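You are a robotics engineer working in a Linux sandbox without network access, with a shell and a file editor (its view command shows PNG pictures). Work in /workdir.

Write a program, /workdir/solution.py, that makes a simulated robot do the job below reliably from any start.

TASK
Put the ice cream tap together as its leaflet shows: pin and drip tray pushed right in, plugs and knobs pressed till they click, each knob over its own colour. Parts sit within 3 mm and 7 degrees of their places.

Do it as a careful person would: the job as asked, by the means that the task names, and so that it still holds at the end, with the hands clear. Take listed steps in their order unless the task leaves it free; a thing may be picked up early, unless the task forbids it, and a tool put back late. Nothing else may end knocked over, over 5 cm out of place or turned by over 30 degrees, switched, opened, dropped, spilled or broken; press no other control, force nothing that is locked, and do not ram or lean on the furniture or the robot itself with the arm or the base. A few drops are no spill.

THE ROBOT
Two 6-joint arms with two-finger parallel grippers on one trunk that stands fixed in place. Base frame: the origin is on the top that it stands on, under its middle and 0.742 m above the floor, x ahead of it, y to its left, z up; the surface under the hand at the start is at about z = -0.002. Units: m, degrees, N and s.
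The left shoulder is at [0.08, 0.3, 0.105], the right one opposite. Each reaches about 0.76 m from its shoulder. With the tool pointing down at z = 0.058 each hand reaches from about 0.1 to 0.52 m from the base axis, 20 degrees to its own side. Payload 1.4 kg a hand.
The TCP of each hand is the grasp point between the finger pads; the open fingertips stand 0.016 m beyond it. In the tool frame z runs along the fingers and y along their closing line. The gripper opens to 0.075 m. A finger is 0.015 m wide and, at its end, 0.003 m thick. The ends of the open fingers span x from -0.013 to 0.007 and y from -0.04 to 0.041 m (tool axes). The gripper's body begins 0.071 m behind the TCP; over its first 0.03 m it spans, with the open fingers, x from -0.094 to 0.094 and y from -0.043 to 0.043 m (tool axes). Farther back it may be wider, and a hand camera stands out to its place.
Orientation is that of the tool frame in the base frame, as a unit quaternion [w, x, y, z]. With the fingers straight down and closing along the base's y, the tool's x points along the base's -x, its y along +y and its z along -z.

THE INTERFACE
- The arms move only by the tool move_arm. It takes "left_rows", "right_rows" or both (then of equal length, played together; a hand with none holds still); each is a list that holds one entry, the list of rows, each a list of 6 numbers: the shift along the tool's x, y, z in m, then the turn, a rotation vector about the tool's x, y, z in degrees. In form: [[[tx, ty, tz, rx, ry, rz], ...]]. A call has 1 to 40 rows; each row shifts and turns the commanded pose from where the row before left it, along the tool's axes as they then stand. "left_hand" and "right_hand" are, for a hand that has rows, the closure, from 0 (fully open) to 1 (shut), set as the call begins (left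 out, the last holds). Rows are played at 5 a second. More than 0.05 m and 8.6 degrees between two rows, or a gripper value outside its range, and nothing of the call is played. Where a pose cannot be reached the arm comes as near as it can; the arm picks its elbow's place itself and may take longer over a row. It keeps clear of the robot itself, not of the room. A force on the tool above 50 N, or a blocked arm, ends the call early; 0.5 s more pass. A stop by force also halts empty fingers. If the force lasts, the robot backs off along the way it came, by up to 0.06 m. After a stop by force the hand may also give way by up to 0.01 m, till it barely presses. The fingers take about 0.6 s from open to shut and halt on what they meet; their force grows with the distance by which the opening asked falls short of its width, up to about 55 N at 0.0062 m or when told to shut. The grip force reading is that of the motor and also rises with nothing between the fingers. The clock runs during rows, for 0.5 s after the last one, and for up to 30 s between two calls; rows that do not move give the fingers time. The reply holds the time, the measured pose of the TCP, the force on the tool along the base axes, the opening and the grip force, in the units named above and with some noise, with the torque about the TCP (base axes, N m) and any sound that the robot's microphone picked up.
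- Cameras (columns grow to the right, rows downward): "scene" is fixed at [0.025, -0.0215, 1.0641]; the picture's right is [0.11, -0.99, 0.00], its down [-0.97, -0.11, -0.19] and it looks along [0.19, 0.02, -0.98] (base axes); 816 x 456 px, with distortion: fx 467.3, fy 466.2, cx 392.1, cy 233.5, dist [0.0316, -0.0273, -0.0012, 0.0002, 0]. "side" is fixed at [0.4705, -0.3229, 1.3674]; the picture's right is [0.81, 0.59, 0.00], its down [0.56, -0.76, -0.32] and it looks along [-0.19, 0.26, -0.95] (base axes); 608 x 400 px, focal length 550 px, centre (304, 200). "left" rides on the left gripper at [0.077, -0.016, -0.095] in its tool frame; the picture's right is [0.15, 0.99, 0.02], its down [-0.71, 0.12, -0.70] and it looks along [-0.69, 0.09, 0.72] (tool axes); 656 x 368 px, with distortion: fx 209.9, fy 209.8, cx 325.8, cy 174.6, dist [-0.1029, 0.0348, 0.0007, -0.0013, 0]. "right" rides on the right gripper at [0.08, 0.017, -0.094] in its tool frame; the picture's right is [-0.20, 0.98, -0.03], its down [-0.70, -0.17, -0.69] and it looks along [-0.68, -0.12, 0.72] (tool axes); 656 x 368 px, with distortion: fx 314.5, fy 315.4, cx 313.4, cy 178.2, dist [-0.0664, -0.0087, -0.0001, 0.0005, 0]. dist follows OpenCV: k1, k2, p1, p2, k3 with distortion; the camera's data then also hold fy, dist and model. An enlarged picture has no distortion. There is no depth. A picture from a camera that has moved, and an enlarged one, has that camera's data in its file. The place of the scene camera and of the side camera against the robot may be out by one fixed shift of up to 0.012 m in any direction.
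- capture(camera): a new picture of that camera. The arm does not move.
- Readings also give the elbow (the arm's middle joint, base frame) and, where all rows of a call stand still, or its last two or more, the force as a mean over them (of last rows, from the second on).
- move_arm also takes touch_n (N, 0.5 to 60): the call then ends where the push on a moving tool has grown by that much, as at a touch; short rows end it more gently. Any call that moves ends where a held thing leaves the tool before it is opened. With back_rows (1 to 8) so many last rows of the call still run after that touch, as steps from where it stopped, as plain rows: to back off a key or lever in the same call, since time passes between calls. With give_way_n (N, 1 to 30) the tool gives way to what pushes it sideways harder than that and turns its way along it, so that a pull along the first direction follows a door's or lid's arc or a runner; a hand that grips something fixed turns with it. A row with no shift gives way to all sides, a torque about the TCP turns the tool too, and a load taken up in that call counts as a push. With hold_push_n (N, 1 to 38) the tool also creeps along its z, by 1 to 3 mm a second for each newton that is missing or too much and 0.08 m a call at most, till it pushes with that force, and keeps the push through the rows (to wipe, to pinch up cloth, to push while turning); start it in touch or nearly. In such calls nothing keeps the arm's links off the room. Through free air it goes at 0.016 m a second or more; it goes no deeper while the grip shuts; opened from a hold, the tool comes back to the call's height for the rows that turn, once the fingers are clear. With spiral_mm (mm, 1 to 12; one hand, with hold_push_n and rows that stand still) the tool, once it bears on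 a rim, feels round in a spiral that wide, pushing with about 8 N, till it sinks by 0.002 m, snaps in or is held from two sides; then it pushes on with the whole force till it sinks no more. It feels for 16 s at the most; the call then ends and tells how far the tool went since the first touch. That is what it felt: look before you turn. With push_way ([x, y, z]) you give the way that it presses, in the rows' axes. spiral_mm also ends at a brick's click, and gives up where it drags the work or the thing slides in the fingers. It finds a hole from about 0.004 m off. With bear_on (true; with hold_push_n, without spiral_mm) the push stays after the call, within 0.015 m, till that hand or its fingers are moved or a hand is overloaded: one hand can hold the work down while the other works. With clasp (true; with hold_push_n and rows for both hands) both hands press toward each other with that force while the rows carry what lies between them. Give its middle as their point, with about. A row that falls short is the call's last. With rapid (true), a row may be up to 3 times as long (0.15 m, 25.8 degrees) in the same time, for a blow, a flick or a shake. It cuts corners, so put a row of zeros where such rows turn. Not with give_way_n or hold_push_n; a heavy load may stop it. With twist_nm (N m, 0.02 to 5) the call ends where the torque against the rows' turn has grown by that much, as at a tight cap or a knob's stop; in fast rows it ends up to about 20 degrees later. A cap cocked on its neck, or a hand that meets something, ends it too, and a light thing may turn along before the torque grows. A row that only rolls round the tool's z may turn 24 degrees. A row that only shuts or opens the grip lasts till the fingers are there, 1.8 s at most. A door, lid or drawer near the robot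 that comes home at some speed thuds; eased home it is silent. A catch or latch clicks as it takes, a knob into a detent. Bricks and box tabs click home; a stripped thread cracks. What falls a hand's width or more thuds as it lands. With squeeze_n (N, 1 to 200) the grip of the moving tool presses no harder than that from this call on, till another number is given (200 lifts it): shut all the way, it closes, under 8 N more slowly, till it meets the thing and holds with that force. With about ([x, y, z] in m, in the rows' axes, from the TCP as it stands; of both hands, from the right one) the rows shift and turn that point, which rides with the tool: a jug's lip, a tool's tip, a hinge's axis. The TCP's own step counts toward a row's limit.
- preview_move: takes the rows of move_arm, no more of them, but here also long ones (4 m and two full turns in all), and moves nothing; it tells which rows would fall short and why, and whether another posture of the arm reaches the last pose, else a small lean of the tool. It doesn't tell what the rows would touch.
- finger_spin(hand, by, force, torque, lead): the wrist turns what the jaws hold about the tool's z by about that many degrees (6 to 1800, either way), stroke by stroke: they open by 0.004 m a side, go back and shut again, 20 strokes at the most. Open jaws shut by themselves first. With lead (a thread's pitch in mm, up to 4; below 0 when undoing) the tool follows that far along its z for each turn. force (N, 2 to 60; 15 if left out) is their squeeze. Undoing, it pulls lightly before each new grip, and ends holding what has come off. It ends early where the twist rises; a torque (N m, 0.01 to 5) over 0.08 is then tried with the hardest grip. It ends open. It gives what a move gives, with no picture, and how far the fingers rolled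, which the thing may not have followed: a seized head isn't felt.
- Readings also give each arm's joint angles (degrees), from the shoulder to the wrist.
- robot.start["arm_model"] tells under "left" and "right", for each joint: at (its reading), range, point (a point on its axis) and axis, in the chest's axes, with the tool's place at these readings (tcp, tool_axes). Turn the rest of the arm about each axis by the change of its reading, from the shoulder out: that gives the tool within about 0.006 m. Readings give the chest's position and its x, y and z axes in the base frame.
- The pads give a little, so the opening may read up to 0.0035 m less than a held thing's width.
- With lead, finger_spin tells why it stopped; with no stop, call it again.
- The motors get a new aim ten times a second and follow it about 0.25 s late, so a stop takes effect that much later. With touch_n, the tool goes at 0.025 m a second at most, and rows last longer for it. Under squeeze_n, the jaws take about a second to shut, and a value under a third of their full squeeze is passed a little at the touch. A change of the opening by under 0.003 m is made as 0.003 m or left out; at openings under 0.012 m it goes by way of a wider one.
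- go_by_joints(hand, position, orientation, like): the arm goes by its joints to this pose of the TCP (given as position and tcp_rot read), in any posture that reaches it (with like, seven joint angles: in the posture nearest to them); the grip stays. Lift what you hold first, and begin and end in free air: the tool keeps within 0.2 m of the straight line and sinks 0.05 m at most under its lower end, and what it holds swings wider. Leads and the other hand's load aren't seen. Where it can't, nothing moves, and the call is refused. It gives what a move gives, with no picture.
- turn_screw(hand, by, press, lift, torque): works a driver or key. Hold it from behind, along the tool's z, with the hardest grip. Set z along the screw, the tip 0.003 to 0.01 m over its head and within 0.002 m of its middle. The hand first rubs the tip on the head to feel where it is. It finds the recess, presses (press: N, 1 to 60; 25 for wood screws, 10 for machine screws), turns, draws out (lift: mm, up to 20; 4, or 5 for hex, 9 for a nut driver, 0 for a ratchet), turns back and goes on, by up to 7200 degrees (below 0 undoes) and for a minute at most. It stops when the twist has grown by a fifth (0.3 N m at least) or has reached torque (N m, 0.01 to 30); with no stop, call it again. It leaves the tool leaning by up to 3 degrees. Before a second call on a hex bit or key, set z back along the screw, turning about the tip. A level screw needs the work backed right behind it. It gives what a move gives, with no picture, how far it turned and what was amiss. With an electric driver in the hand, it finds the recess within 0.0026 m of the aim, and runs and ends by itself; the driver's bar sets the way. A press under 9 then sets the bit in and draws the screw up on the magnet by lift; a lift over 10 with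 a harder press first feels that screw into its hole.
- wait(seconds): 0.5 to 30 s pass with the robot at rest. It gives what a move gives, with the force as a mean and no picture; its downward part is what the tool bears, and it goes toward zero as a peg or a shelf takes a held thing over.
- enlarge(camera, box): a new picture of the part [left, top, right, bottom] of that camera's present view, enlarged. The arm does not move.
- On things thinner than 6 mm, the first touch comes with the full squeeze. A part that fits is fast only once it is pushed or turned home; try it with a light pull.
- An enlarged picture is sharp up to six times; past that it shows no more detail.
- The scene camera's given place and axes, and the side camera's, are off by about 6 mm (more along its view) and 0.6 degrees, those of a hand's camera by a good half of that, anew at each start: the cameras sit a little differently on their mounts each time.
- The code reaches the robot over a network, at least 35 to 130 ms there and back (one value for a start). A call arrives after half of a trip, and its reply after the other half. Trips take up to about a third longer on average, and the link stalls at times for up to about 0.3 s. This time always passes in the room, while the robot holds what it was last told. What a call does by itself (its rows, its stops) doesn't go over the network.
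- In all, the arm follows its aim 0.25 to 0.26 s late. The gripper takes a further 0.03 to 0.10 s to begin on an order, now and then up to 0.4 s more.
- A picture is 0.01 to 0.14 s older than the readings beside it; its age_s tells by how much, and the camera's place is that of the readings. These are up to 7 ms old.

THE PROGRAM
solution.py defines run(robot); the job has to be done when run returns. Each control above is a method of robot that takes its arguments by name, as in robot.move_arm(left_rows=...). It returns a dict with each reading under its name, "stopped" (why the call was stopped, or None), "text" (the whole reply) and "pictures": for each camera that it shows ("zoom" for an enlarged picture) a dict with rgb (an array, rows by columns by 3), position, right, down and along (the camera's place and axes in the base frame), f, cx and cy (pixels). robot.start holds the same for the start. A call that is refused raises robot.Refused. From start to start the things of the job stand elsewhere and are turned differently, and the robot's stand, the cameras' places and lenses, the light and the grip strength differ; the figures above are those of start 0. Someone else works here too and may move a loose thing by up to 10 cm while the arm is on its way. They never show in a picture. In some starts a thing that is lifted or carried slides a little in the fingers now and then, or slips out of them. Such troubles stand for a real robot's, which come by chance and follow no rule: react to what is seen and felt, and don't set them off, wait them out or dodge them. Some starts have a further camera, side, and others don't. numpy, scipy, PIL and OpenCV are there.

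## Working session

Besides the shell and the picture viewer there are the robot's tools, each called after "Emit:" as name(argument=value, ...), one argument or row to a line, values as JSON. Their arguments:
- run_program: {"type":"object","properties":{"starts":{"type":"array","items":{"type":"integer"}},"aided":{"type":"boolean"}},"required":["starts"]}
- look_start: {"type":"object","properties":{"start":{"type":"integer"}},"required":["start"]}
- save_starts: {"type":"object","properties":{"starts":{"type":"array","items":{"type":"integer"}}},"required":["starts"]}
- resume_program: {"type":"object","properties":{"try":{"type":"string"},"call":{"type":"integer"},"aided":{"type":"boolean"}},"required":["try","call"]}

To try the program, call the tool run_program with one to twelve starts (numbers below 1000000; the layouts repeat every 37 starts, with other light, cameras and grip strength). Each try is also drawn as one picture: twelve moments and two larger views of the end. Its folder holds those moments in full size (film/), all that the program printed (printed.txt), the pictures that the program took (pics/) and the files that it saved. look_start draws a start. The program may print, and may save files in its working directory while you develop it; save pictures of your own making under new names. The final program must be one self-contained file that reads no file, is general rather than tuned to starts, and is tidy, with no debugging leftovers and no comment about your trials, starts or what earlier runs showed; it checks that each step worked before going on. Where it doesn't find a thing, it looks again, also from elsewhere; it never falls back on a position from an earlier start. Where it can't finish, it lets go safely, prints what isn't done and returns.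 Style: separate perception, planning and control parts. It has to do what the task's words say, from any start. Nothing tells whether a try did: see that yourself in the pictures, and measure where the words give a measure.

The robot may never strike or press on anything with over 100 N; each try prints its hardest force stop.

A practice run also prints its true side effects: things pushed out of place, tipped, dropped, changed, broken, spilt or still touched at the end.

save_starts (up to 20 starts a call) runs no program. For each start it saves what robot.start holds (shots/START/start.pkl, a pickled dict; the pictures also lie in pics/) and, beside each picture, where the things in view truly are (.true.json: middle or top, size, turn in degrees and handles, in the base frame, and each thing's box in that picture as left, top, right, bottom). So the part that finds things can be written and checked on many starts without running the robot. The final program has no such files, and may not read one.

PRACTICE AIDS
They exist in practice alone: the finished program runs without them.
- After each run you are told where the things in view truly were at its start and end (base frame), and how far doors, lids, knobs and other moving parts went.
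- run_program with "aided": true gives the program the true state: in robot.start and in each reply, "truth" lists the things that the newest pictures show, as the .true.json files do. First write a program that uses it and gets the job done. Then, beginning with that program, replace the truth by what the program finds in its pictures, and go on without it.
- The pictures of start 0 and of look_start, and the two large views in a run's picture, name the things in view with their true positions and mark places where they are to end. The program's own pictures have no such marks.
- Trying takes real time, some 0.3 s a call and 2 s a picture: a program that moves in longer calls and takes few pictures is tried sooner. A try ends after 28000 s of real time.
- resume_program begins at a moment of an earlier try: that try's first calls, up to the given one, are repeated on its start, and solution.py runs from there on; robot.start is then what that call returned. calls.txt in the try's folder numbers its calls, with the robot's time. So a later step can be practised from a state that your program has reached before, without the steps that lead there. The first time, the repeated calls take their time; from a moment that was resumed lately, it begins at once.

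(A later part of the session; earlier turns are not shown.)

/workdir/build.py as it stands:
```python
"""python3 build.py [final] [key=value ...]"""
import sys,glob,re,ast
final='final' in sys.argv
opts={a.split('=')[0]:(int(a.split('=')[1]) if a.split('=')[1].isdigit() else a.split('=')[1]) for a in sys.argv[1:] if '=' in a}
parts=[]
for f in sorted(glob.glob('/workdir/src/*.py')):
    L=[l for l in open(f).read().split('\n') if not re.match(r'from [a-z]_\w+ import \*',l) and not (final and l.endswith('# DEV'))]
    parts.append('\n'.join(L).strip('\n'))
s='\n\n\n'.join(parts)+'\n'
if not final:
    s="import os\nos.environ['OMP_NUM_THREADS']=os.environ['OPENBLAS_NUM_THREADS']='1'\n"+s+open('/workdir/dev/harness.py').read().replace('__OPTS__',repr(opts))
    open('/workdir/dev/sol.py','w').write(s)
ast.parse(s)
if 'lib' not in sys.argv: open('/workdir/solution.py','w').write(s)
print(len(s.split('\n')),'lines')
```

```bash
cd /workdir && python3 build.py && wc -l src/*.py dev/*.py && ls runs | tail -20
```

```text
2561 lines
   212 src/a_geometry.py
   178 src/b_shapes.py
   126 src/c_models.py
   278 src/d_fit.py
   214 src/e_calibration.py
   257 src/f_table.py
   244 src/g_world.py
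   355 src/h_planning.py
   150 src/i_control.py
   417 src/j_job.py
    44 dev/basic.py
     8 dev/ed.py
   128 dev/harness.py
    12 dev/m.py
    13 dev/mont.py
    44 dev/off.py
    17 dev/sf.py
    64 dev/shapefit.py
  2560 dev/sol.py
     5 dev/sv.py
    20 dev/tri.py
     6 dev/vis.py
  5352 total
008_start2
008_start3
008_start5
008_start7
008_start8
008_start9
009_start0
010_start0
010_start1
010_start5
010_start7
011_start0
012_start0
012_start5
012_start7
013_start0
013_start2
013_start5
013_start7
014_start0
```

```bash
cd /workdir && cat src/a_geometry.py src/b_shapes.py
```

```text
import copy
import functools
import itertools
import math

import cv2
import numpy as np
from scipy import ndimage
from scipy.optimize import linear_sum_assignment
from scipy.sparse.csgraph import dijkstra
from scipy.spatial import cKDTree
from scipy.spatial.transform import Rotation

# ======================================================================================
# Geometry and kinematics
# ======================================================================================

MM = 1e-3
DEG = math.pi / 180
EX, EY, EZ = np.eye(3)
HANDS = ('left', 'right')


def unit(v):
    v = np.asarray(v, float)
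    return v / (np.linalg.norm(v, axis=-1, keepdims=True) + 1e-12)


def norm(v):
    return float(np.linalg.norm(v))


def wrap(angle):
    return (angle + math.pi) % (2 * math.pi) - math.pi


def angle_between(a, b):
    return math.atan2(norm(np.cross(a, b)), float(np.dot(a, b)))


def rot(vector):
    """The rotation matrix of a rotation vector."""
    return cv2.Rodrigues(np.asarray(vector, float).reshape(3, 1))[0]


def rotvec(matrix):
    return Rotation.from_matrix(matrix).as_rotvec()


def rot_about(axis, angles):
    """Rotation matrices about the coordinate axis 0, 1 or 2, for an array of angles."""
    angles = np.asarray(angles, float)
    i, j = (axis + 1) % 3, (axis + 2) % 3
    out = np.zeros(angles.shape + (3, 3))
    out[..., axis, axis] = 1
    out[..., i, i] = out[..., j, j] = np.cos(angles)
    out[..., j, i] = np.sin(angles)
    out[..., i, j] = -out[..., j, i]
    return out


def rot_between(a, b):
    """The smallest rotation that takes direction a to direction b."""
    return rot(unit(np.cross(a, b)) * angle_between(a, b))


def pose(rotation=None, position=(0, 0, 0)):
    rotation = np.eye(3) if rotation is None else np.asarray(rotation, float)
    position = np.asarray(position, float)
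    out = np.zeros(np.broadcast_shapes(rotation.shape[:-2], position.shape[:-1]) + (4, 4))
    out[..., :3, :3] = rotation
    out[..., :3, 3] = position
    out[..., 3, 3] = 1
    return out


def shift(vector):
    return pose(None, vector)


def inverse(frame):
    turned = np.swapaxes(frame[..., :3, :3], -1, -2)
    return pose(turned, -(turned @ frame[..., :3, 3:])[..., 0])


def apply(frame, points):
    return np.asarray(points, float) @ frame[:3, :3].T + frame[:3, 3]


def apply_each(frames, points):
    return points @ np.swapaxes(frames[..., :3, :3], -1, -2) + frames[..., None, :3, 3]


def spin(angles):
    return pose(rot_about(2, angles))


def corners(low, high):
    return np.array(list(itertools.product(*zip(low, high))), float)


def small_motion(twist):
    """The pose of a shift (first three numbers) and a turn (last three)."""
    return pose(rot(twist[3:6]), twist[:3])


def twist_between(a, b):
    """The shift and turn from pose a to pose b, along the axes of a."""
    step = inverse(a) @ b
    return np.concatenate([step[:3, 3], rotvec(step[:3, :3])])


def blend(a, b, share):
    return a @ small_motion(twist_between(a, b) * share)


def turned_about(frame, rotation, point):
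    return pose(rotation, point - rotation @ point) @ frame


def heading(direction):
    return math.atan2(direction[1], direction[0])


def level(angle):
    return np.array([math.cos(angle), math.sin(angle), 0.0])


def tool_axes(facing, lean):
    """Tool axes with a level closing line. The hand camera looks along `facing`; the fingers
    lean that way from straight down by `lean`."""
    return rot_about(2, facing) @ rot_about(1, math.pi - np.asarray(lean, float))


class Kinematics:
    """One arm in closed form. Zero angles: upper arm up, forearm and fingers ahead."""

    USED, ZERO = [0, 1, 3, 4, 5, 6], np.array([0, 0, 90, 0, 90, 0.0])

    def __init__(self, model, chest):
        used, zero = self.USED, self.ZERO
        points = np.array(model['point'], float)[used] + chest
        axes = unit(np.array(model['axis'], float)[used])
        tcp = np.array(model['tcp'], float) + chest
        for j, change in enumerate((zero - np.array(model['at'])[used]) * DEG):
            turn = rot(axes[j] * change)
            points[j + 1:] = (points[j + 1:] - points[j]) @ turn.T + points[j]
            axes[j + 1:] = axes[j + 1:] @ turn.T
            tcp = turn @ (tcp - points[j]) + points[j]
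        self.signs = np.sign(axes[range(6), [2, 1, 1, 1, 2, 0]])
        ends = (np.array(model['range'], float)[used] - zero[:, None]) * self.signs[:, None] * DEG
        self.low, self.high = ends.min(1), ends.max(1)
        self.base = np.array([points[0, 0], points[0, 1], points[1, 2]])
        self.shoulder = points[1, 0] - points[0, 0]
        self.upper = points[2, 2] - points[1, 2]
        self.fore = (points[3] - points[2]) * [1, 0, 1]
        self.wrist = points[4, 0] - points[3, 0]
        self.grip = np.array([points[5, 2] - tcp[2], 0, tcp[0] - points[4, 0]])

    def chain(self, q):
        """Tool poses, and a point on each joint's axis with that axis, for joint angles (..., 6)."""
        q = np.asarray(q, float)
        r1 = rot_about(2, q[..., 0])
        r2 = r1 @ rot_about(1, q[..., 1])
        r3 = r2 @ rot_about(1, q[..., 2])
        r4 = r3 @ rot_about(1, q[..., 3])
        r5 = r4 @ rot_about(2, q[..., 4])
        tool = r5 @ rot_about(0, q[..., 5]) @ rot_about(1, math.pi / 2)
        p2 = self.base + r1[..., 0] * self.shoulder
        p3 = p2 + r2[..., 2] * self.upper
        p4 = p3 + r3 @ self.fore
        p5 = p4 + r4[..., 0] * self.wrist
        points = np.stack([np.broadcast_to(self.base, p2.shape), p2, p3, p4, p5, p5], -2)
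        axes = np.stack([r1[..., 2], r1[..., 1], r1[..., 1], r1[..., 1], r4[..., 2], r5[..., 0]], -2)
        return pose(tool, p5 + tool @ self.grip), points, axes

    def forward(self, q):
        return self.chain(q)[0]

    def jacobian(self, q):
        tool, points, axes = self.chain(q)
        return np.vstack([np.cross(axes, tool[:3, 3] - points).T, axes.T])

    def posture(self, readings, tool):
        """The joint angles that agree best with the joints' rounded readings and the tool's noisy one."""
        q = (np.array(readings)[self.USED] - self.ZERO) * self.signs * DEG
        slopes, noise = self.jacobian(q), np.diag([0.15 * MM] * 3 + [0.07 * DEG] * 3) / (0.03 * DEG)
        expected = self.forward(q)
        miss = np.append((tool - expected)[:3, 3], rotvec(tool[:3, :3] @ expected[:3, :3].T))
        return q + slopes.T @ np.linalg.solve(slopes @ slopes.T + noise ** 2, miss)

    def solve(self, tools, offsets=0.0):
        """Joint angles, less `offsets`, for tool poses (..., 4, 4), and the angle left to the nearest
        limit (below zero where the pose is out of reach)."""
        axes = tools[..., :3, :3]
        centre = tools[..., :3, 3] - axes @ self.grip - self.base
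        q1 = np.arctan2(centre[..., 1], centre[..., 0])
        local = rot_about(2, -q1) @ axes
        q5 = np.arcsin(np.clip(local[..., 1, 2], -1, 1))
        pitch = np.arctan2(-local[..., 2, 2], local[..., 0, 2])
        rest = rot_about(2, -q5) @ rot_about(1, -pitch) @ local
        q6 = np.arctan2(rest[..., 2, 1], rest[..., 1, 1])
        out = np.hypot(centre[..., 0], centre[..., 1]) - self.shoulder - self.wrist * np.cos(pitch)
        up = centre[..., 2] + self.wrist * np.sin(pitch)
        fore, span = norm(self.fore), np.hypot(out, up) + 1e-9
        cosine = (span ** 2 - self.upper ** 2 - fore ** 2) / (2 * self.upper * fore)
        bend = np.arccos(np.clip(cosine, -1, 1))
        q2 = np.arctan2(out, up) - np.arctan2(fore * np.sin(bend), self.upper + fore * np.cos(bend))
        q3 = bend - math.atan2(self.fore[0], self.fore[2])
        q = np.stack([q1, q2, q3, wrap(pitch - q2 - q3), q5, q6], -1) - offsets
        room = np.minimum(q - self.low, self.high - q).min(-1)
        return q, np.minimum(room, 0.5 * (bend - 22 * DEG) - 3 * np.maximum(cosine - 1, 0))
from a_geometry import *

# ======================================================================================
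# Shapes. They are drawn in millimetres. `edges` gives points on the edges that an eye may
# see, the edges' directions, the way out of the shape there, and a code for each point.
# ======================================================================================

HIDDEN, OUTLINE, CREASE = 0, 1, 2


def spaced(start, end, step):
    count = max(1, round(abs(end - start) / step))
    return start + (end - start) * (np.arange(count) + 0.5) / count


def ring(angles):
    return np.stack([np.cos(angles), np.sin(angles), 0 * angles], -1)


def join_edges(pieces):
    rows = [[np.broadcast_to(v, p[0].shape) for v in p[:3]] + [np.broadcast_to(p[3], len(p[0]))]
            for p in pieces]
    return [np.concatenate(column) for column in zip(*rows)]


def skin_of(shapes):
    """Points on all edges of these shapes."""
    return np.concatenate([shape.edges(np.array([900.0, 700, 30]), 5)[0] for shape in shapes])


class Shape:
    """A solid shape also has `entry`, which tells how far along each ray it begins."""
    colour, solid = None, True


class Convex(Shape):
    """What lies behind a set of planes."""

    def __init__(self, normals, offsets, colour):
        self.normals, self.offsets, self.colour = np.array(normals, float), np.array(offsets, float), colour

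    def entry(self, eye, rays):
        slope = rays @ self.normals.T
        slope = np.where(np.abs(slope) < 1e-9, 1e-9, slope)
        reach = (self.offsets - self.normals @ eye) / slope
        first = np.where(slope < 0, reach, -np.inf).max(1)
        last = np.where(slope > 0, reach, np.inf).min(1)
        return np.where((first < last) & (last > 0), first, np.inf)


class Box(Convex):
    def __init__(self, low, high, colour, rounding=0.0, creases=True):
        self.low, self.high = np.array(low, float), np.array(high, float)
        self.rounding, self.creases = rounding, creases
        inset = 0.3 * rounding + 0.05
        super().__init__(np.vstack([-np.eye(3), np.eye(3)]), np.r_[-self.low, self.high] - inset, colour)

    def edges(self, eye, step):
        pieces, axes = [], np.eye(3)
        low, high = self.low + self.rounding, self.high - self.rounding
        for k, side_a, side_b in itertools.product(range(3), (-1, 1), (-1, 1)):
            a, b = side_a * axes[(k + 1) % 3], side_b * axes[(k + 2) % 3]
            core = np.where(a + b > 0, high, low) * (1 - axes[k])
            to_a, to_b = (eye - core) @ a - self.rounding, (eye - core) @ b - self.rounding
            if to_a * to_b < 0:
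                out, code = unit(a * abs(to_b) + b * abs(to_a)), OUTLINE
            else:
                out, code = unit(a + b), CREASE if to_a > 0 and self.creases else HIDDEN
            along = spaced(low[k], high[k], step)[:, None] * axes[k]
            pieces.append((core + self.rounding * out + along, axes[k], out, code))
        return join_edges(pieces)


class Prism(Convex):
    """The body between two polygons whose corners match and whose sides are parallel."""

    def __init__(self, first, second, colour, ends=(True, True)):
        self.corners, self.ends = np.array([first, second], float), ends
        a, b = self.corners
        normals = unit(np.vstack([np.cross(np.roll(a, -1, 0) - a, b - a)]
                                 + [np.cross(c[1] - c[0], c[2] - c[1]) for c in self.corners]))
        anchors = np.vstack([a, a[0], b[0]])
        normals *= np.sign(((anchors - self.corners.mean((0, 1))) * normals).sum(1))[:, None]
        super().__init__(normals, (anchors * normals).sum(1) - 0.05, colour)

    def edges(self, eye, step):
        (a, b), count = self.corners, self.corners.shape[1]
        facing = self.normals @ eye > self.offsets
        lines = [(a[i], b[i], (i - 1) % count, i) for i in range(count)]
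        lines += [(c[i], c[(i + 1) % count], i, count + k)
                  for k, c in enumerate(self.corners) if self.ends[k] for i in range(count)]
        return join_edges([(p + spaced(0, 1, step / norm(q - p))[:, None] * (q - p), unit(q - p),
                            unit(self.normals[i] + self.normals[j]), OUTLINE if facing[i] != facing[j] else HIDDEN)
                           for p, q, i, j in lines])


class Round(Shape):
    """A body of revolution about z, from its profile of (height, radius), bottom to top."""

    def __init__(self, profile, colour, creases=False):
        self.profile, self.colour, self.creases = np.array(profile, float), colour, creases

    def edges(self, eye, step):
        outline = np.vstack([[self.profile[0, 0], 0], self.profile, [self.profile[-1, 0], 0]])
        runs = unit(np.diff(outline, axis=0))
        pieces = []
        for i, (z, radius) in enumerate(self.profile):
            radial = ring(spaced(0, 2 * math.pi, step / max(radius, 1)))
            points = radial * radius + z * EZ
            below, above = (radial * run[0] - run[1] * EZ for run in runs[i:i + 2])
            seen = ((below * (eye - points)).sum(1) > 0) * 1 + ((above * (eye - points)).sum(1) > 0)
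            convex = runs[i, 1] * runs[i + 1, 0] - runs[i, 0] * runs[i + 1, 1] > 0
            code = np.where(convex & (seen == 1), OUTLINE,
                            np.where(convex & (seen == 2) & self.creases, CREASE, HIDDEN))
            pieces.append((points, np.cross(EZ, radial), unit(below + above), code))
        for (z0, r0), (z1, r1), run in zip(self.profile, self.profile[1:], runs[1:]):
            if z1 - z0 < 1.6:
                continue
            cosine = (r0 + run[1] / run[0] * (eye[2] - z0)) / (math.hypot(eye[0], eye[1]) + 1e-9)
            share = spaced(0, 1, step / (z1 - z0))[:, None]
            for side in (-1, 1):
                radial = level(heading(eye) + side * math.acos(np.clip(cosine, -1, 1)))
                points = radial * (r0 + share * (r1 - r0)) + EZ * (z0 + share * (z1 - z0))
                pieces.append((points, radial * run[1] + run[0] * EZ, radial * run[0] - run[1] * EZ,
                               OUTLINE if abs(cosine) < 1 else HIDDEN))
        return join_edges(pieces)

    def entry(self, eye, rays):
        low, high = self.profile[:-1], self.profile[1:]
        solid = high[:, 0] - low[:, 0] > 0.3
        (z0, r0), (z1, r1) = (low[solid] + [0.05, -0.1]).T, (high[solid] - [0.05, 0.1]).T
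        flare = (r1 - r0) / (z1 - z0)
        drop = np.where(np.abs(rays[:, 2:]) < 1e-9, 1e-9, rays[:, 2:])
        at_eye = r0 + flare * (eye[2] - z0)
        a = (rays[:, :2] ** 2).sum(1, keepdims=True) - (flare * drop) ** 2 + 1e-12
        b = (rays[:, :2] @ eye[:2])[:, None] - at_eye * flare * drop
        c = eye[:2] @ eye[:2] - at_eye ** 2
        square = b * b - a * c
        found = []
        for side, cap in ((-1, z0), (1, z1)):
            wall = (-b + side * np.sqrt(np.maximum(square, 0))) / a
            height = eye[2] + wall * drop
            found.append(np.where((square > 0) & (height > z0) & (height < z1) & (wall > 0), wall, np.inf))
            end = (cap - eye[2]) / drop
            found.append(np.where((a * end ** 2 + 2 * b * end + c < 0) & (end > 0), end, np.inf))
        return np.min(found, axis=(0, 2))


class Mouth(Shape):
    """The rim of a hole, with or without a chamfer."""
    solid = False

    def __init__(self, centre, axis, radius, colour, chamfer=0.0, depth=0.0):
        self.centre, self.axis = np.array(centre, float), np.array(axis, float)
        self.radius, self.colour, self.chamfer, self.depth = radius, colour, chamfer, depth

    def edges(self, eye, step):
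        across = np.roll(self.axis, 1)
        radial = ring(spaced(0, 2 * math.pi, 0.6 * step / self.radius)) @ [across, np.cross(self.axis, across), self.axis]
        inner = self.centre + radial * self.radius - self.axis * self.depth
        lip = self.centre + radial * (self.radius + self.chamfer)
        open_view = ((self.axis * self.chamfer - radial * self.depth) * (eye - lip)).sum(1) >= 0
        code = OUTLINE if unit(eye - self.centre) @ self.axis > 0.25 else HIDDEN
        return join_edges([(np.where(open_view[:, None], inner, lip), np.cross(self.axis, radial), radial, code)])


class Patch(Shape):
    """A printed rectangle, from its middle and its two half sides."""
    solid = False

    def __init__(self, centre, half_a, half_b, colour):
        self.centre, self.halves, self.colour = np.array(centre, float), np.array([half_a, half_b], float), colour

    def edges(self, eye, step):
        code = OUTLINE if unit(eye - self.centre) @ unit(np.cross(*self.halves)) > 0.2 else HIDDEN
        return join_edges([(self.centre + side * out + spaced(-1, 1, step / norm(along))[:, None] * along,
                            unit(along), unit(side * out), code)
                           for along, out in (self.halves, self.halves[::-1]) for side in (-1, 1)])
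```

```bash
cd /workdir && cat src/c_models.py
```

```text
from b_shapes import *

# ======================================================================================
# The tap, its parts and the gripper, in millimetres at their usual size.
# The tap's frame: origin on the table under the middle bore, x to the back, y to the left.
# ======================================================================================

TOP, FRONT, PLATE = 114.6, -60.0, 3.0
ROWS = (55.0, 0.0, -55.0)
PLUG_X, HINGE_X, HINGE_Z = 40.0, -33.0, 9.8
LUG_INNER, LUG_OUTER, SHOULDER = 10.75, 19.65, 54.6
HOLES = np.array([(0, y, 13.25) for y in ROWS] + [(PLUG_X, y, 8.25) for y in ROWS[::2]])
BASE = corners((-95, -100, 0), (60, 100, PLATE))
FLAVOURS = ('vanilla', 'berry', 'cocoa')


def label(y, colour):
    return Patch((FRONT - 0.2, y, TOP - 24.3), (0, 0, 15), (0, 25, 0), colour)


def tap_shapes(flavours=(None,) * 3):
    shapes = [Box((FRONT, -90, TOP - 62.3), (58, 90, TOP), None, 3.4, creases=False)]
    shapes += [Mouth((x, y, TOP), EZ, radius, 'black', 1.55, 1.7) for x, y, radius in HOLES]
    for y, flavour in zip(ROWS, flavours):
        shapes.append(label(y, flavour))
        for right, left in ((y - LUG_OUTER, y - LUG_INNER), (y + LUG_INNER, y + LUG_OUTER)):
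            shapes.append(Box((-46, right, TOP - 0.25), (-20, left, TOP + 20.8), None, 0.8))
            shapes.append(Mouth((HINGE_X, right, TOP + HINGE_Z), -EY, 5, None))
    return shapes


def finger_shapes(side):
    """One finger; y counts from its pad. Each cut is z, the greatest and least x, the inner and outer y."""
    cuts = [(16, 7, -5.9, 0.02, 2.74), (12, 7.1, -9.55, 0.07, 3.38), (-12.15, 7.29, -29.2, 0.74, 7.74),
            (-42, 8.27, -61.6, 3.73, 19.5)]
    faces = [[(a, side * near, z), (a, side * far, z), (b, side * far, z), (b, side * near, z)]
             for z, a, b, near, far in cuts]
    return [Prism(faces[k], faces[k + 1], 'black', (k == 0, False)) for k in range(3)]


def octagon(radius, z):
    return ring((np.arange(8) + 0.5) * math.pi / 4) * radius + EZ * z


def rounded_rectangle(half_x, half_y, radius, z):
    angles = np.array([quarter * 90 + k for quarter in range(4) for k in (0, 45, 90)]) * DEG
    centres = np.repeat([[1, 1, 0], [-1, 1, 0], [-1, -1, 0], [1, -1, 0]], 3, 0) * [half_x - radius, half_y - radius, 0]
    return centres + ring(angles) * radius + EZ * z


FINGERS = {side: finger_shapes(side) for side in (-1, 1)}
PALM = [Box((-100, -72, -95), (10, 72, -42), None)]


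class Kind:
    """A kind of part. `middle` is the height of its bulk; `fold` is how often it looks the same in one
    turn about its z; `rests` are the turns (degrees about x, then y) in which it can lie on the table;
    `grips` are the points at which to pinch it, and `width` is its width there."""

    def __init__(self, name, shapes, middle, fold, rests, grips, width):
        self.name, self.shapes, self.fold = name, shapes, fold
        self.grips, self.width = np.array(grips, float), width
        self.colour = next((shape.colour for shape in shapes if shape.colour not in (None, 'shade')), None)
        self.skin = skin_of(shapes)
        outlines = np.concatenate([shape.edges(900 * level(k * math.pi / 3), 4)[0] for shape in shapes for k in range(3)])
        self.cover = outlines[np.unique(np.floor(outlines / 11), axis=0, return_index=True)[1]]
        self.middle = middle * EZ
        self.radius = float(np.linalg.norm(self.skin - self.middle, axis=1).max())
        self.rests = [rot_about(1, y * DEG) @ rot_about(0, x * DEG) for x, y in rests]
        self.turns = spin(np.arange(fold) * 2 * math.pi / fold)

    def resting(self, rest, place, yaw, scale):
        """Its pose when it lies with its middle over a place on the table."""
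        turn = rot_about(2, yaw) @ self.rests[rest]
        lift = -((self.skin - self.middle) @ self.rests[rest][2]).min()
        return pose(turn, place + (EZ * lift - turn @ self.middle) * scale * MM)

    def yaws(self, rest, step):
        """The turns on the table in which it looks different."""
        upright = abs(self.rests[rest][2, 2]) > 0.9
        return spaced(0, 2 * math.pi / (self.fold if upright else 1), step)


ROUND = 24
VALVE = Kind('valve', [Round([(0, 10.9), (1.8, 12.9), (56.4, 12.9), (56.4, 5.9), (69, 5.9), (69, 12.9), (85.2, 12.9),
                              (85.8, 12.3)], 'blue')], 43, ROUND, [(0, 0), (0, 90)], [(0, 0, 76)], 26)
PLUG = Kind('plug', [Round([(0, 6.7), (1.2, 7.9), (23.7, 7.9), (23.7, 10.8), (37.1, 10.8), (39, 8.9)], 'orange')],
            21, ROUND, [(0, 83), (0, 0), (0, 180)], [(0, 0, 31)], 21.6)
KNOBS = {flavour: Kind(flavour + ' knob', [Round([(0, 12.1), (0.4, 12.5), (30, 12.5), (34, 8.5)], flavour, True),
                                           Mouth((0, 0, 0), -EZ, 5.7, None)],
                       17, ROUND, [(0, 90), (0, 0), (0, 180)], [(0, 0, 17)], 25)
         for flavour in FLAVOURS}
LEVER = Kind('lever', [Box((-12, -10, 0), (12, 10, 20), None, 1), Box((11, -5.7, 6.4), (26.5, 5.7, 13), None, 1),
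                       Round([(20, 6), (SHOULDER, 6), (SHOULDER, 4.3), (62.5, 4.4), (64, 3.2)], None, True),
                       Mouth((0, 10, 10), EY, 3.35, 'shade'), Mouth((0, -10, 10), -EY, 3.35, 'shade', 1.6, 1.6)],
             12, 1, [(0, 0), (90, 0), (-90, 0), (0, -90)], [(0, 0, 42)], 12)
PIN = Kind('pin', [Round([(0, 1.6), (6, 3), (149.5, 3)], None), Prism(octagon(9.9, 149.5), octagon(9.9, 174), 'black')],
           162, 8, [(0, 87.5)], [(0, 0, 162)], 18.3)
TRAY = Kind('drip tray', [Prism(rounded_rectangle(34, 80, 5, 0), rounded_rectangle(34, 80, 5, 20), 'black')],
            10, 2, [(0, 0)], [(-33, y, 13) for y in (-25, 0, 25)], 2)
STOCK = {TRAY: 1, VALVE: 3, PLUG: 2, **dict.fromkeys(KNOBS.values(), 1), PIN: 1, LEVER: 3}


class Seat:
    """A part's place in the tap, and the way into it. Counted back from home, the part first meets the
    tap at `entry`, stays in by itself from `caught` on, and is let go at `release`. `lead` is its end
    that goes in first; `tail` is where it is pushed."""

    def __init__(self, kind, place, way, entry, caught, release, lead, tail, axes=None, clicks=False):
        self.kind, self.place, self.way, self.axes, self.clicks = kind, np.array(place, float), way, axes, clicks
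        self.entry, self.caught, self.release = entry, caught, release
        self.lead, self.tail = np.array(lead, float), np.array(tail, float)
        self.part, self.done, self.clicked = None, False, False


def leaflet_steps(flavours):
    """The seats, step by step as the leaflet shows them."""
    return [[Seat(VALVE, (0, y, TOP - 52), -EZ, 52, 40, 0, (0, 0, 0), (0, 0, 86)) for y in ROWS],
            [Seat(PLUG, (PLUG_X, y, TOP - 23.7), -EZ, 23.7, 17, 9, (0, 0, 0), (0, 0, 39), clicks=True)
             for y in ROWS[::2]],
            [Seat(LEVER, (HINGE_X, y, TOP), EX, 25, 2.5, 0, (20, 0, 10), (-12, 0, 12)) for y in ROWS],
            [Seat(PIN, (HINGE_X, ROWS[2] - LUG_OUTER + 149.5, TOP + HINGE_Z), EY, 149.5, 100, 25, (0, 0, 0), (0, 0, 174),
                  rot_about(0, math.pi / 2))],
            [Seat(KNOBS[flavour], (HINGE_X, y, TOP + SHOULDER), -EZ, 64 - SHOULDER, 6, 0, (0, 0, 0), (0, 0, 34), clicks=True)
             for y, flavour in zip(ROWS, flavours)],
            [Seat(TRAY, (-36, 0, PLATE), EX, 56, 56, 50, (34, 0, 10), (-34, 0, 14))]]
```

```bash
cd /workdir && cat src/h_planning.py
```

```text
from g_world import *

# ======================================================================================
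# Planning: free space and ways through it
# ======================================================================================

# Balls (x, y, z, radius) in the tool's frame that cover a finger, with y from its pad, and the hand.
FINGER_BALLS = MM * np.array(
    [(4, 1.4, 13, 3), (-4, 1.4, 13, 3), (-6.5, 1.7, 11, 3), (4, 2, 7, 3), (-11, 2, 6, 3)]
    + [(x, 2.5, 0, 5.5) for x in (2, -6, -14)] + [(x, 4, -10, 5.5) for x in (2, -10, -22)]
    + [(x, 7, -22, 9) for x in (0, -15, -30)] + [(x, 10, -34, 9) for x in (0, -20, -43)]
    + [(x, 13, -47, 14) for x in (-4, -30, -56)] + [(x, 14, -64, 21) for x in (-9, -44, -78)])
HAND_BALLS = MM * np.array(
    [(x, y, -80, 21) for x in (-11, -46, -82) for y in (-32, 0, 32)]
    + [(-44, 0, z, 38) for z in (-120, -150, -185)] + [(-85, y, -104, 21) for y in (-14, 14)]
    + [(15, 0, -122, 21), (48, 0, -117, 21)])
CRUISE_HEIGHT, CRUISE_GAP = 0.10, 20 * MM
PARK = np.array([25, -25, 0, 75, 0, 0]) * DEG


def balls_of(arm, q, width, load=None):
    """Centres and radii of the balls that cover fingers, hand, forearm and load, for postures (n, 6)."""
    camera = np.append(apply(arm.bracket, -12 * MM * EZ), 21 * MM)
    finger = FINGER_BALLS + [0, width / 2, 0, 0]
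    held = np.zeros((0, 4)) if load is None else np.column_stack([load, np.full(len(load), 3 * MM)])
    hand = np.vstack([finger, finger * [1, -1, 1, 1], HAND_BALLS, camera, held])
    tool, joints, _ = arm.kinematics.chain(q + arm.bend(q, arm.errors))
    links = [joints[:, 4]] + [joints[:, 3] + share * (joints[:, 2] - joints[:, 3]) for share in (0, 0.25, 0.5, 0.75, 1)]
    centres = np.concatenate([apply_each(tool, hand[:, :3]), np.stack(links, 1)], 1)
    return apply(arm.foot(arm.errors), centres), np.append(hand[:, 3], [55 * MM] * 6)


def load_of(arm, scale):
    return apply(arm.held.in_hand, arm.held.kind.cover * scale * MM) if arm.held else None


def distance_to_line(points, start, end):
    run = end - start
    share = np.clip(((points - start) * run).sum(-1, keepdims=True) / (run * run).sum(-1, keepdims=True), 0, 1)
    return np.linalg.norm(points - start - share * run, axis=-1)


def joint_path(postures, step=1.5 * DEG):
    """Postures in even, small steps along straight legs in joint space."""
    legs = [np.linspace(a, b, int(norm(b - a) / step) + 2)[1:] for a, b in zip(postures, postures[1:])]
    return np.vstack([postures[:1]] + legs)


class Space:
    """Tells how far an arm is from the things on the table, from itself and from the other arm."""

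    FAR = 35 * MM

    def __init__(self, world, without=None):
        self.table, self.heights = world.table, world.heights(without)
        if world.overview is None and world.tap_known:
            self.heights = np.maximum(self.heights, self.feared(world))
        cells = np.argwhere(self.heights > 0)
        tops = self.heights[tuple(cells.T)]
        counts = np.maximum((tops - cv2.erode(self.heights, disc(1))[tuple(cells.T)]) / CELL, 1).astype(int)
        depths = np.arange(counts.sum()) - np.repeat(np.cumsum(counts) - counts, counts)
        skin = np.repeat(place_of(cells, self.table) + EZ * tops[:, None], counts, 0) - EZ * CELL * depths[:, None]
        self.tree, self.balls = cKDTree(skin, balanced_tree=False), None

    @staticmethod
    def feared(world):
        """Heights to keep above while there is no map: a leaflet may lean beside the tap or behind it."""
        x, y, _ = apply(inverse(world.calibration.tap), place_of(np.moveaxis(np.indices(MAP_SHAPE), 0, -1), 0)).T
        return np.clip(2.2 * (x - np.where(np.abs(y) < 0.13, 0.09, -0.04)), 0, LEAFLET_HEIGHT).T * (x.T < 0.26)

    def beside(self, arm, postures, width, load=None):
        """This space with the other arm in it, in all these postures."""
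        space, (centres, radii) = copy.copy(self), balls_of(arm, np.array(postures), width, load)
        upper = arm.kinematics.base + np.linspace(0, 0.8, 5)[:, None] * (centres[:, -1:] - arm.kinematics.base)
        centres, radii = np.concatenate([centres, upper], 1), np.append(radii, radii[-5:])
        space.balls = centres.reshape(-1, 3), np.tile(radii, len(centres))
        return space

    def gaps(self, arm, q, width, load=None, floor=0.0):
        """The least gap for each of the postures (n, 6). Fingertips may come close to the table."""
        centres, radii = balls_of(arm, q, width, load)
        heights = centres[..., 2] - self.table
        gaps = (heights - radii - floor) * np.where((radii < 6 * MM) & (floor == 0), 3, 1)
        gaps[heights < self.heights[cell_of(centres)]] = -0.01
        base, elbows = arm.kinematics.base, arm.kinematics.chain(q)[1][:, 2:3]
        own = np.minimum(distance_to_line(centres, base * [1, 1, 0], base) - 0.05,
                         distance_to_line(centres, base, elbows) - 0.04) - radii
        gaps = np.minimum(gaps, distance_to_line(centres, base * [1, -1, 0], base * [1, -1, 2]) - 0.075 - radii)
        least = np.minimum(np.minimum(gaps.min(1), own[:, :-6].min(1)), self.FAR)
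        for radius in np.unique(radii)[::-1]:
            live = least > 0
            near = self.tree.query(centres[live][:, radii == radius], distance_upper_bound=radius + self.FAR, eps=0.05)[0]
            least[live] = np.minimum(least[live], near.min(1) - radius)
        return np.minimum(least, self.from_other_arm(centres, radii)) if self.balls else least

    def from_other_arm(self, centres, radii):
        others, sizes = self.balls
        near = np.min([cKDTree(others[sizes == size]).query(centres, distance_upper_bound=size + 0.11)[0] - size
                       for size in np.unique(sizes)], 0)
        return (near - radii).min(1) - 0.012

    def costs(self, arm, tools, width, load=None):
        """How awkward it is to go through each series of tool poses (poses, ..., 4, 4); inf where impossible."""
        flat = tools.reshape(len(tools), -1, 4, 4)
        costs = np.full(flat.shape[1], np.inf)
        extremes = np.array([(-0.095, 0, -0.05), (0, 0.05, -0.07), (0, -0.05, -0.07), arm.bracket[:3, 3]])
        live = np.flatnonzero((flat[..., 2, :3] @ extremes.T + flat[..., 2, 3:]).min((0, 2)) > self.table)
        q, room = arm.joints_for(flat[:, live], 1)
        room = np.minimum(room, 80 * DEG - np.abs(q[..., 4])).min(0)
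        live, q, room = live[room > 2 * DEG], q[:, room > 2 * DEG], room[room > 2 * DEG]
        if len(live):
            gap = np.full(len(live), np.inf)
            for postures in q:
                gap[gap > 0] = np.minimum(gap[gap > 0], self.gaps(arm, postures[gap > 0], width, load))
            costs[live] = np.where(gap > 0.5 * MM, 5 * np.exp(-gap / 0.004) + np.exp(-gap / 0.012), np.inf)
            costs[live] += 3 * np.exp(-room / (4 * DEG))
        return costs.reshape(tools.shape[1:-2])

    def cruising_gaps(self, arm, q, width, load):
        solved, room = arm.kinematics.solve(arm.kinematics.forward(q))
        sound = (np.abs(solved - q).max(1) < 1e-3) & (room > 0)
        return np.where(sound, self.gaps(arm, q, width, load, CRUISE_HEIGHT - CRUISE_GAP), -1.0)

    def climb(self, arm, q, width, load):
        """Postures straight up from q till the hand is well clear, leaning no more than it must."""
        tool = arm.tool_at(q)
        leans = Rotation.from_rotvec(np.outer(np.arange(0, 70, 2) * DEG, np.cross(level(q[0]), EZ))).as_matrix()
        steps = tool[:3, 3] + EZ * np.arange(0.015, 0.25, 0.015)[:, None, None]
        postures, room = arm.joints_for(pose(leans @ tool[:3, :3], steps))
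        path = np.array([q] + [row[free.argmax()] for row, free in zip(postures, room > 2 * DEG) if free.any()])
        gaps = np.minimum(self.cruising_gaps(arm, path, width, load), CRUISE_GAP + 3 * MM)
        return path[:gaps.argmax() + 1]

    def route(self, arm, start, goal, width, load=None):
        """Postures that lead from start to goal: up, across and down. None where there is no way."""
        up, down = (self.climb(arm, q, width, load) for q in (start, goal))
        ends, chance = np.array([up[-1], down[-1]]), np.random.default_rng(0)
        needed = min(CRUISE_GAP, self.cruising_gaps(arm, ends, width, load).min() - 3 * MM)
        if needed < 2 * MM:
            return None
        vias = ends[0] + chance.random((150, 1)).round(1) * (ends[1] - ends[0])
        vias += chance.normal([0, -12, -14, 0, 0, 0], [14, 12, 14, 18, 18, 30], (150, 6)) * DEG * chance.uniform(0.2, 1.8, (150, 1))
        vias = vias[np.abs(vias[:, 4]) < 75 * DEG]
        nodes = np.vstack([ends, vias[self.cruising_gaps(arm, vias, width, load) > needed + 8 * MM]])
        lengths = np.linalg.norm((nodes[:, None] - nodes) * [1, 1, 1, 0.6, 0.6, 0.4], axis=2) + 0.3
        passed = set()
        for _ in range(150):
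            before, legs = dijkstra(lengths, indices=1, return_predecessors=True)[1], [0]
            while legs[-1] not in (1, -9999):
                legs.append(before[legs[-1]])
            if legs[-1] != 1:
                break
            for a, b in set(zip(legs, legs[1:])) - passed:
                if self.cruising_gaps(arm, joint_path(nodes[[a, b]], 2 * DEG), width, load).min() > needed:
                    passed.add((a, b))
                else:
                    lengths[a, b] = lengths[b, a] = 0
            if passed >= set(zip(legs, legs[1:])):
                return up[1:], np.vstack([nodes[legs[1:]], down[-2:1:-1]]), down[:-1][1::-1]
        return None


# ======================================================================================
# Planning: looks, grasps and pushes
# ======================================================================================


def plan_looks(space, arm, points, blockers, dislike, distances=(0.2, 0.25, 0.32, 0.42)):
    """Postures from which the hand's camera sees these points, the best first. `dislike` rates lines of sight."""
    mount = arm.mount()
    gaze = mount[:3, :3] @ unit([0, -0.28, 1])
    facing, dip, distance, roll = np.meshgrid(np.arange(0, 360, 15) * DEG, np.arange(20, 90, 13) * DEG, distances,
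                                              np.arange(-180, 180, 22.5) * DEG, indexing='ij')
    axes = tool_axes(facing, math.pi / 2 - dip) @ rot_about(2, roll) @ rot_between(gaze, EZ)
    axes, distance = axes.reshape(-1, roll.shape[-1], 3, 3), distance[..., 0].ravel()
    sights = axes[:, 0] @ gaze
    eyes = points.mean(0) - sights * distance[:, None]
    q, room = arm.joints_for(pose(axes, eyes[:, None] - axes @ mount[:3, 3]), 1)
    costs = np.where((room > 4 * DEG) & (np.abs(q[..., 4]) < 70 * DEG), 0.25 * np.linalg.norm(q - arm.q, axis=-1), np.inf)
    costs += (dislike(sights) + 5 * distance)[:, None]
    rated = []
    for k in np.argsort(costs.min(1))[:np.isfinite(costs.min(1)).sum()]:
        if len(rated) >= 3 and costs[k].min() > sorted(cost for cost, _ in rated)[2]:
            break
        rolls = np.isfinite(costs[k])
        gaps = space.cruising_gaps(arm, q[k, rolls], arm.width, None)
        if gaps.max() > CRUISE_GAP + 3 * MM:
            hidden = first_hit(blockers, eyes[k], points - eyes[k]) < 0.99
            if space.balls:
                hidden |= (distance_to_line(space.balls[0], eyes[k], points[:, None]) < space.balls[1]).any(1)
            totals = np.where(gaps > CRUISE_GAP + 3 * MM, costs[k, rolls] - 20 * gaps, np.inf)
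            rated.append((totals.min() + 5 * hidden.mean(), q[k, rolls][totals.argmin()]))
    return [posture for _, posture in sorted(rated, key=lambda pair: pair[0])[:3]]


def plan_peek(space, arm, hover, points, width):
    """A pose close to the one over a grasp, from which the hand's camera sees these points."""
    lens, mount = arm.lens, arm.mount()
    back, up, lean = (a.ravel() for a in np.meshgrid(np.arange(0, 0.13, 0.02), [0, 0.02, 0.045], np.arange(-30, 11, 10) * DEG))
    turned = hover @ pose(rot_about(1, -lean))
    peeks = shift(np.outer(back, unit(np.cross(EZ, hover[:3, 1]))) + np.outer(up, EZ)) @ turned
    local = apply_each(inverse(peeks @ mount), points)
    flat = local[..., :2] / np.maximum(local[..., 2:], 1e-3)
    unseen = (flat[..., 1] < max(0.06 - lens['cy'] / lens['f'], -0.7)) | (flat[..., 1] > 0.02) | (np.abs(flat[..., 0]) > 0.8)
    halfway = np.array([blend(hover, peek, 0.5) for peek in peeks])
    costs = space.costs(arm, np.array([peeks, halfway]), width) + 4 * unseen.mean(1) + 8 * (back + up) + np.abs(lean)
    return peeks[costs.argmin()] if np.isfinite(costs.min()) else hover


def unlike(sights_so_far, dip=45 * DEG):
    """Dislike of lines of sight that are close to earlier ones, or far from this steepness."""
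    def dislike(sights):
        alike = np.max([np.zeros(len(sights))] + [(sights @ earlier) ** 2 for earlier in sights_so_far], 0)
        return 3 * alike ** 2 + 2 * (np.arcsin(-sights[:, 2]) - dip) ** 2
    return dislike


def grasps_of(kind, scale):
    """Tool poses in a part's frame: (ways to hold it, turns of the part that look the same, 4, 4)."""
    facings = {TRAY: [-90, 90], LEVER: range(0, 360, 15)}.get(kind, [0])
    leans = {TRAY: range(-30, 41, 10), VALVE: range(-100, 101, 10), LEVER: range(-90, 91, 15),
             PIN: range(-130, 131, 10)}.get(kind, range(-180, 180, 10))
    ways = np.array([pose(tool_axes(facing * DEG, lean * DEG), grip * scale * MM)
                     for grip in kind.grips for facing in facings for lean in leans])
    return kind.turns @ (ways @ inverse(PINCH))[:, None]


def backed_off(tools, distance):
    """Tool poses raised out of a grasp without moving along the closing line."""
    closing = tools[..., :3, 1]
    return shift(unit(EZ - closing * closing[..., 2:] - 0.3 * tools[..., :3, 2]) * distance) @ tools


def opening(kind, scale, margin=10):
    return (kind.width * scale + 2 * margin) * MM


HOVER, WIDE_OPEN = 0.04, 0.075


def table_costs(space, arm, kind, frames, grasps, scale):
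    """The cost of each grasp for a part that lies on the table in these poses."""
    tools = frames[..., None, None, :, :] @ grasps
    slant = np.abs(tools[..., 2, 1])
    costs = np.full(slant.shape, np.inf)
    upright = tools[slant < 0.3]
    costs[slant < 0.3] = space.costs(arm, np.array([upright, backed_off(upright, HOVER)]), opening(kind, scale))
    return costs + 12 * slant ** 2 + 1 + tools[..., 2, 2]


STANDOFF = 15


def seat_costs(world, space, arm, seat, grasps):
    """The cost of taking a part into its seat in each of these grasps."""
    last = world.seat_frame(seat, seat.release) @ grasps
    stages = [world.seat_frame(seat, seat.entry + STANDOFF) @ grasps, last, backed_off(last, 0.02)]
    if seat.entry - seat.release > 30:
        stages.append(world.seat_frame(seat, (seat.entry + seat.release) / 2) @ grasps)
    costs = space.costs(arm, np.array(stages), opening(seat.kind, world.scale, 5))
    return costs + 0.5 * (1 + last[..., 2, 2]) + 3 * last[..., 2, 1] ** 2


def stopovers(world, space, kind, count=6):
    """Poses in which a part may be put down on roomy, bare places near the arms, with the risk of each."""
    taken = world.covered | (space.heights > 0)
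    room = ndimage.distance_transform_edt(~taken) * CELL - min(kind.radius, 30) * MM
    places = place_of(np.moveaxis(np.indices(MAP_SHAPE), 0, -1), world.table)
    reaches = np.array([np.linalg.norm((places - arm.kinematics.base)[..., :2], axis=2) for arm in world.arms])
    merit = np.minimum(room, 0.06) - 0.15 * np.maximum(reaches.max(0), 0.38)
    merit[(room < 0.01) | (reaches.min(0) < 0.17) | (reaches.min(0) > 0.46)] = -np.inf
    options = []
    while count and np.isfinite(merit.max()):
        spot = places.reshape(-1, 3)[merit.argmax()]
        merit[np.linalg.norm(places - spot, axis=2) < 0.07] = -np.inf
        poses = [(kind.resting(rest, spot, yaw, world.scale), 2.0 * (kind is PLUG and rest == 1))
                 for rest in range(1 if kind is LEVER else len(kind.rests)) for yaw in kind.yaws(rest, 36 * DEG)]
        poses = [option for option in poses if not taken[cell_of(apply(option[0], kind.cover * world.scale * MM))].any()]
        options, count = options + poses, count - bool(poses)
    return options


def plan_put_down(world, arm, frames):
    """The tool's pose that puts the held part into the easiest of these poses on the table, or None."""
    kind = arm.held.kind
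    grasps = (kind.turns @ inverse(arm.held.in_hand))[None]
    costs = table_costs(Space(world), arm, kind, shift(2 * MM * EZ) @ frames, grasps, world.scale)[:, 0]
    frame, turn = np.unravel_index(costs.argmin(), costs.shape)
    return frames[frame] @ grasps[0, turn] if np.isfinite(costs.min()) else None


class Transfer:
    """One pick and where it leads: to a seat, or first to a pose on the table to be grasped afresh."""

    def __init__(self, cost, part, seat, arm, grasp, stopover):
        self.cost, self.part, self.seat, self.arm, self.grasp, self.stopover = cost, part, seat, arm, grasp, stopover


def plan_transfers(world, seats, detour):
    """For seats of one kind, the first moves of the best ways to fill them. A stopover costs `detour`."""
    kind, scale, space = seats[0].kind, world.scale, Space(world)
    grasps, parts = grasps_of(kind, scale), world.loose(kind)
    picks = np.array([[table_costs(Space(world, part), arm, kind, part.frame, grasps, scale) for arm in world.arms]
                      for part in parts])
    onward = np.array([[[seat_costs(world, space, arm, seat, grasps).min(1)] for arm in world.arms] for seat in seats])
    stops = [None]

    def best_transfers():
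        totals = picks.min(3)[:, None, :, None] + onward
        transfers = []
        for i, j in zip(*linear_sum_assignment(np.minimum(totals.min((2, 3, 4)), 99))):
            hand, stop, way = np.unravel_index(totals[i, j].argmin(), totals.shape[2:])
            grasp = grasps[way, picks[i, hand, way].argmin()]
            transfers.append(Transfer(totals[i, j].min(), parts[i], seats[j], world.arms[hand], grasp, stops[stop]))
        return transfers

    options = stopovers(world, space, kind) if max(t.cost for t in best_transfers()) > detour + 2 else []
    if options:
        stops += [frame for frame, _ in options]
        tolls = detour + np.array([risk for _, risk in options])
        there = np.array([table_costs(space, arm, kind, np.array(stops[1:]), grasps, scale).min(2) for arm in world.arms])
        left = tolls + (there + onward).min((1, 3))
        again = (there + left[:, None, :, None]).min(2, keepdims=True)
        left = np.minimum(left, tolls + (there + again).min((1, 3)))
        onward = np.concatenate([onward, there + left[:, None, :, None]], 2)
    return [transfer for transfer in best_transfers() if np.isfinite(transfer.cost)]


FINGERTIPS = MM * corners((-5.9, -2.7, 16), (7, 2.7, 16))[::2]


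def plan_push(world, part, point, way, length):
    """The arm, and the pose of its shut fingers at the first touch, for pushing a point along a way."""
    space, best = Space(world, part), (np.inf, None, None)
    tilt, side, roll = (a.ravel() * DEG for a in np.meshgrid(np.arange(0, 66, 5), np.arange(0, 360, 20), np.arange(0, 360, 30)))
    across = np.cross(way, EZ if abs(way[2]) < 0.9 else EX)
    axes = np.column_stack([across, np.cross(way, across), way]) @ rot_about(2, side) @ rot_about(1, tilt) @ rot_about(2, roll)
    tips = FINGERTIPS @ np.swapaxes(axes, 1, 2)
    foremost = np.exp((tips @ way) / MM)
    touch = (tips * foremost[..., None]).sum(1) / foremost.sum(1, keepdims=True)
    tools = pose(axes, point - touch)
    stages = np.array([shift(way * ahead) @ tools for ahead in (length, -0.015)])
    whole = Space(world)
    for arm in world.arms:
        costs = space.costs(arm, stages, 0.0)
        live = np.flatnonzero(np.isfinite(costs))
        if len(live):
            q = arm.joints_for(tools[live], 1)[0]
            _, joints, hinges = arm.kinematics.chain(q)
            levers = np.cross(hinges[:, 3:], point - joints[:, 3:]) @ way
            totals = costs[live] + (100 if way[2] else 30) * (levers ** 2).sum(1) + 0.1 * np.abs(q[:, 5])
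            totals += whole.costs(arm, stages[1:, live], 0.0)
            totals[arm.joints_for(shift(way * (length + 0.03)) @ tools[live], 1)[1] < 0] = np.inf
            best = min(best, (totals.min(), arm, tools[live[totals.argmin()]]), key=lambda option: option[0])
    return best[1:]
```

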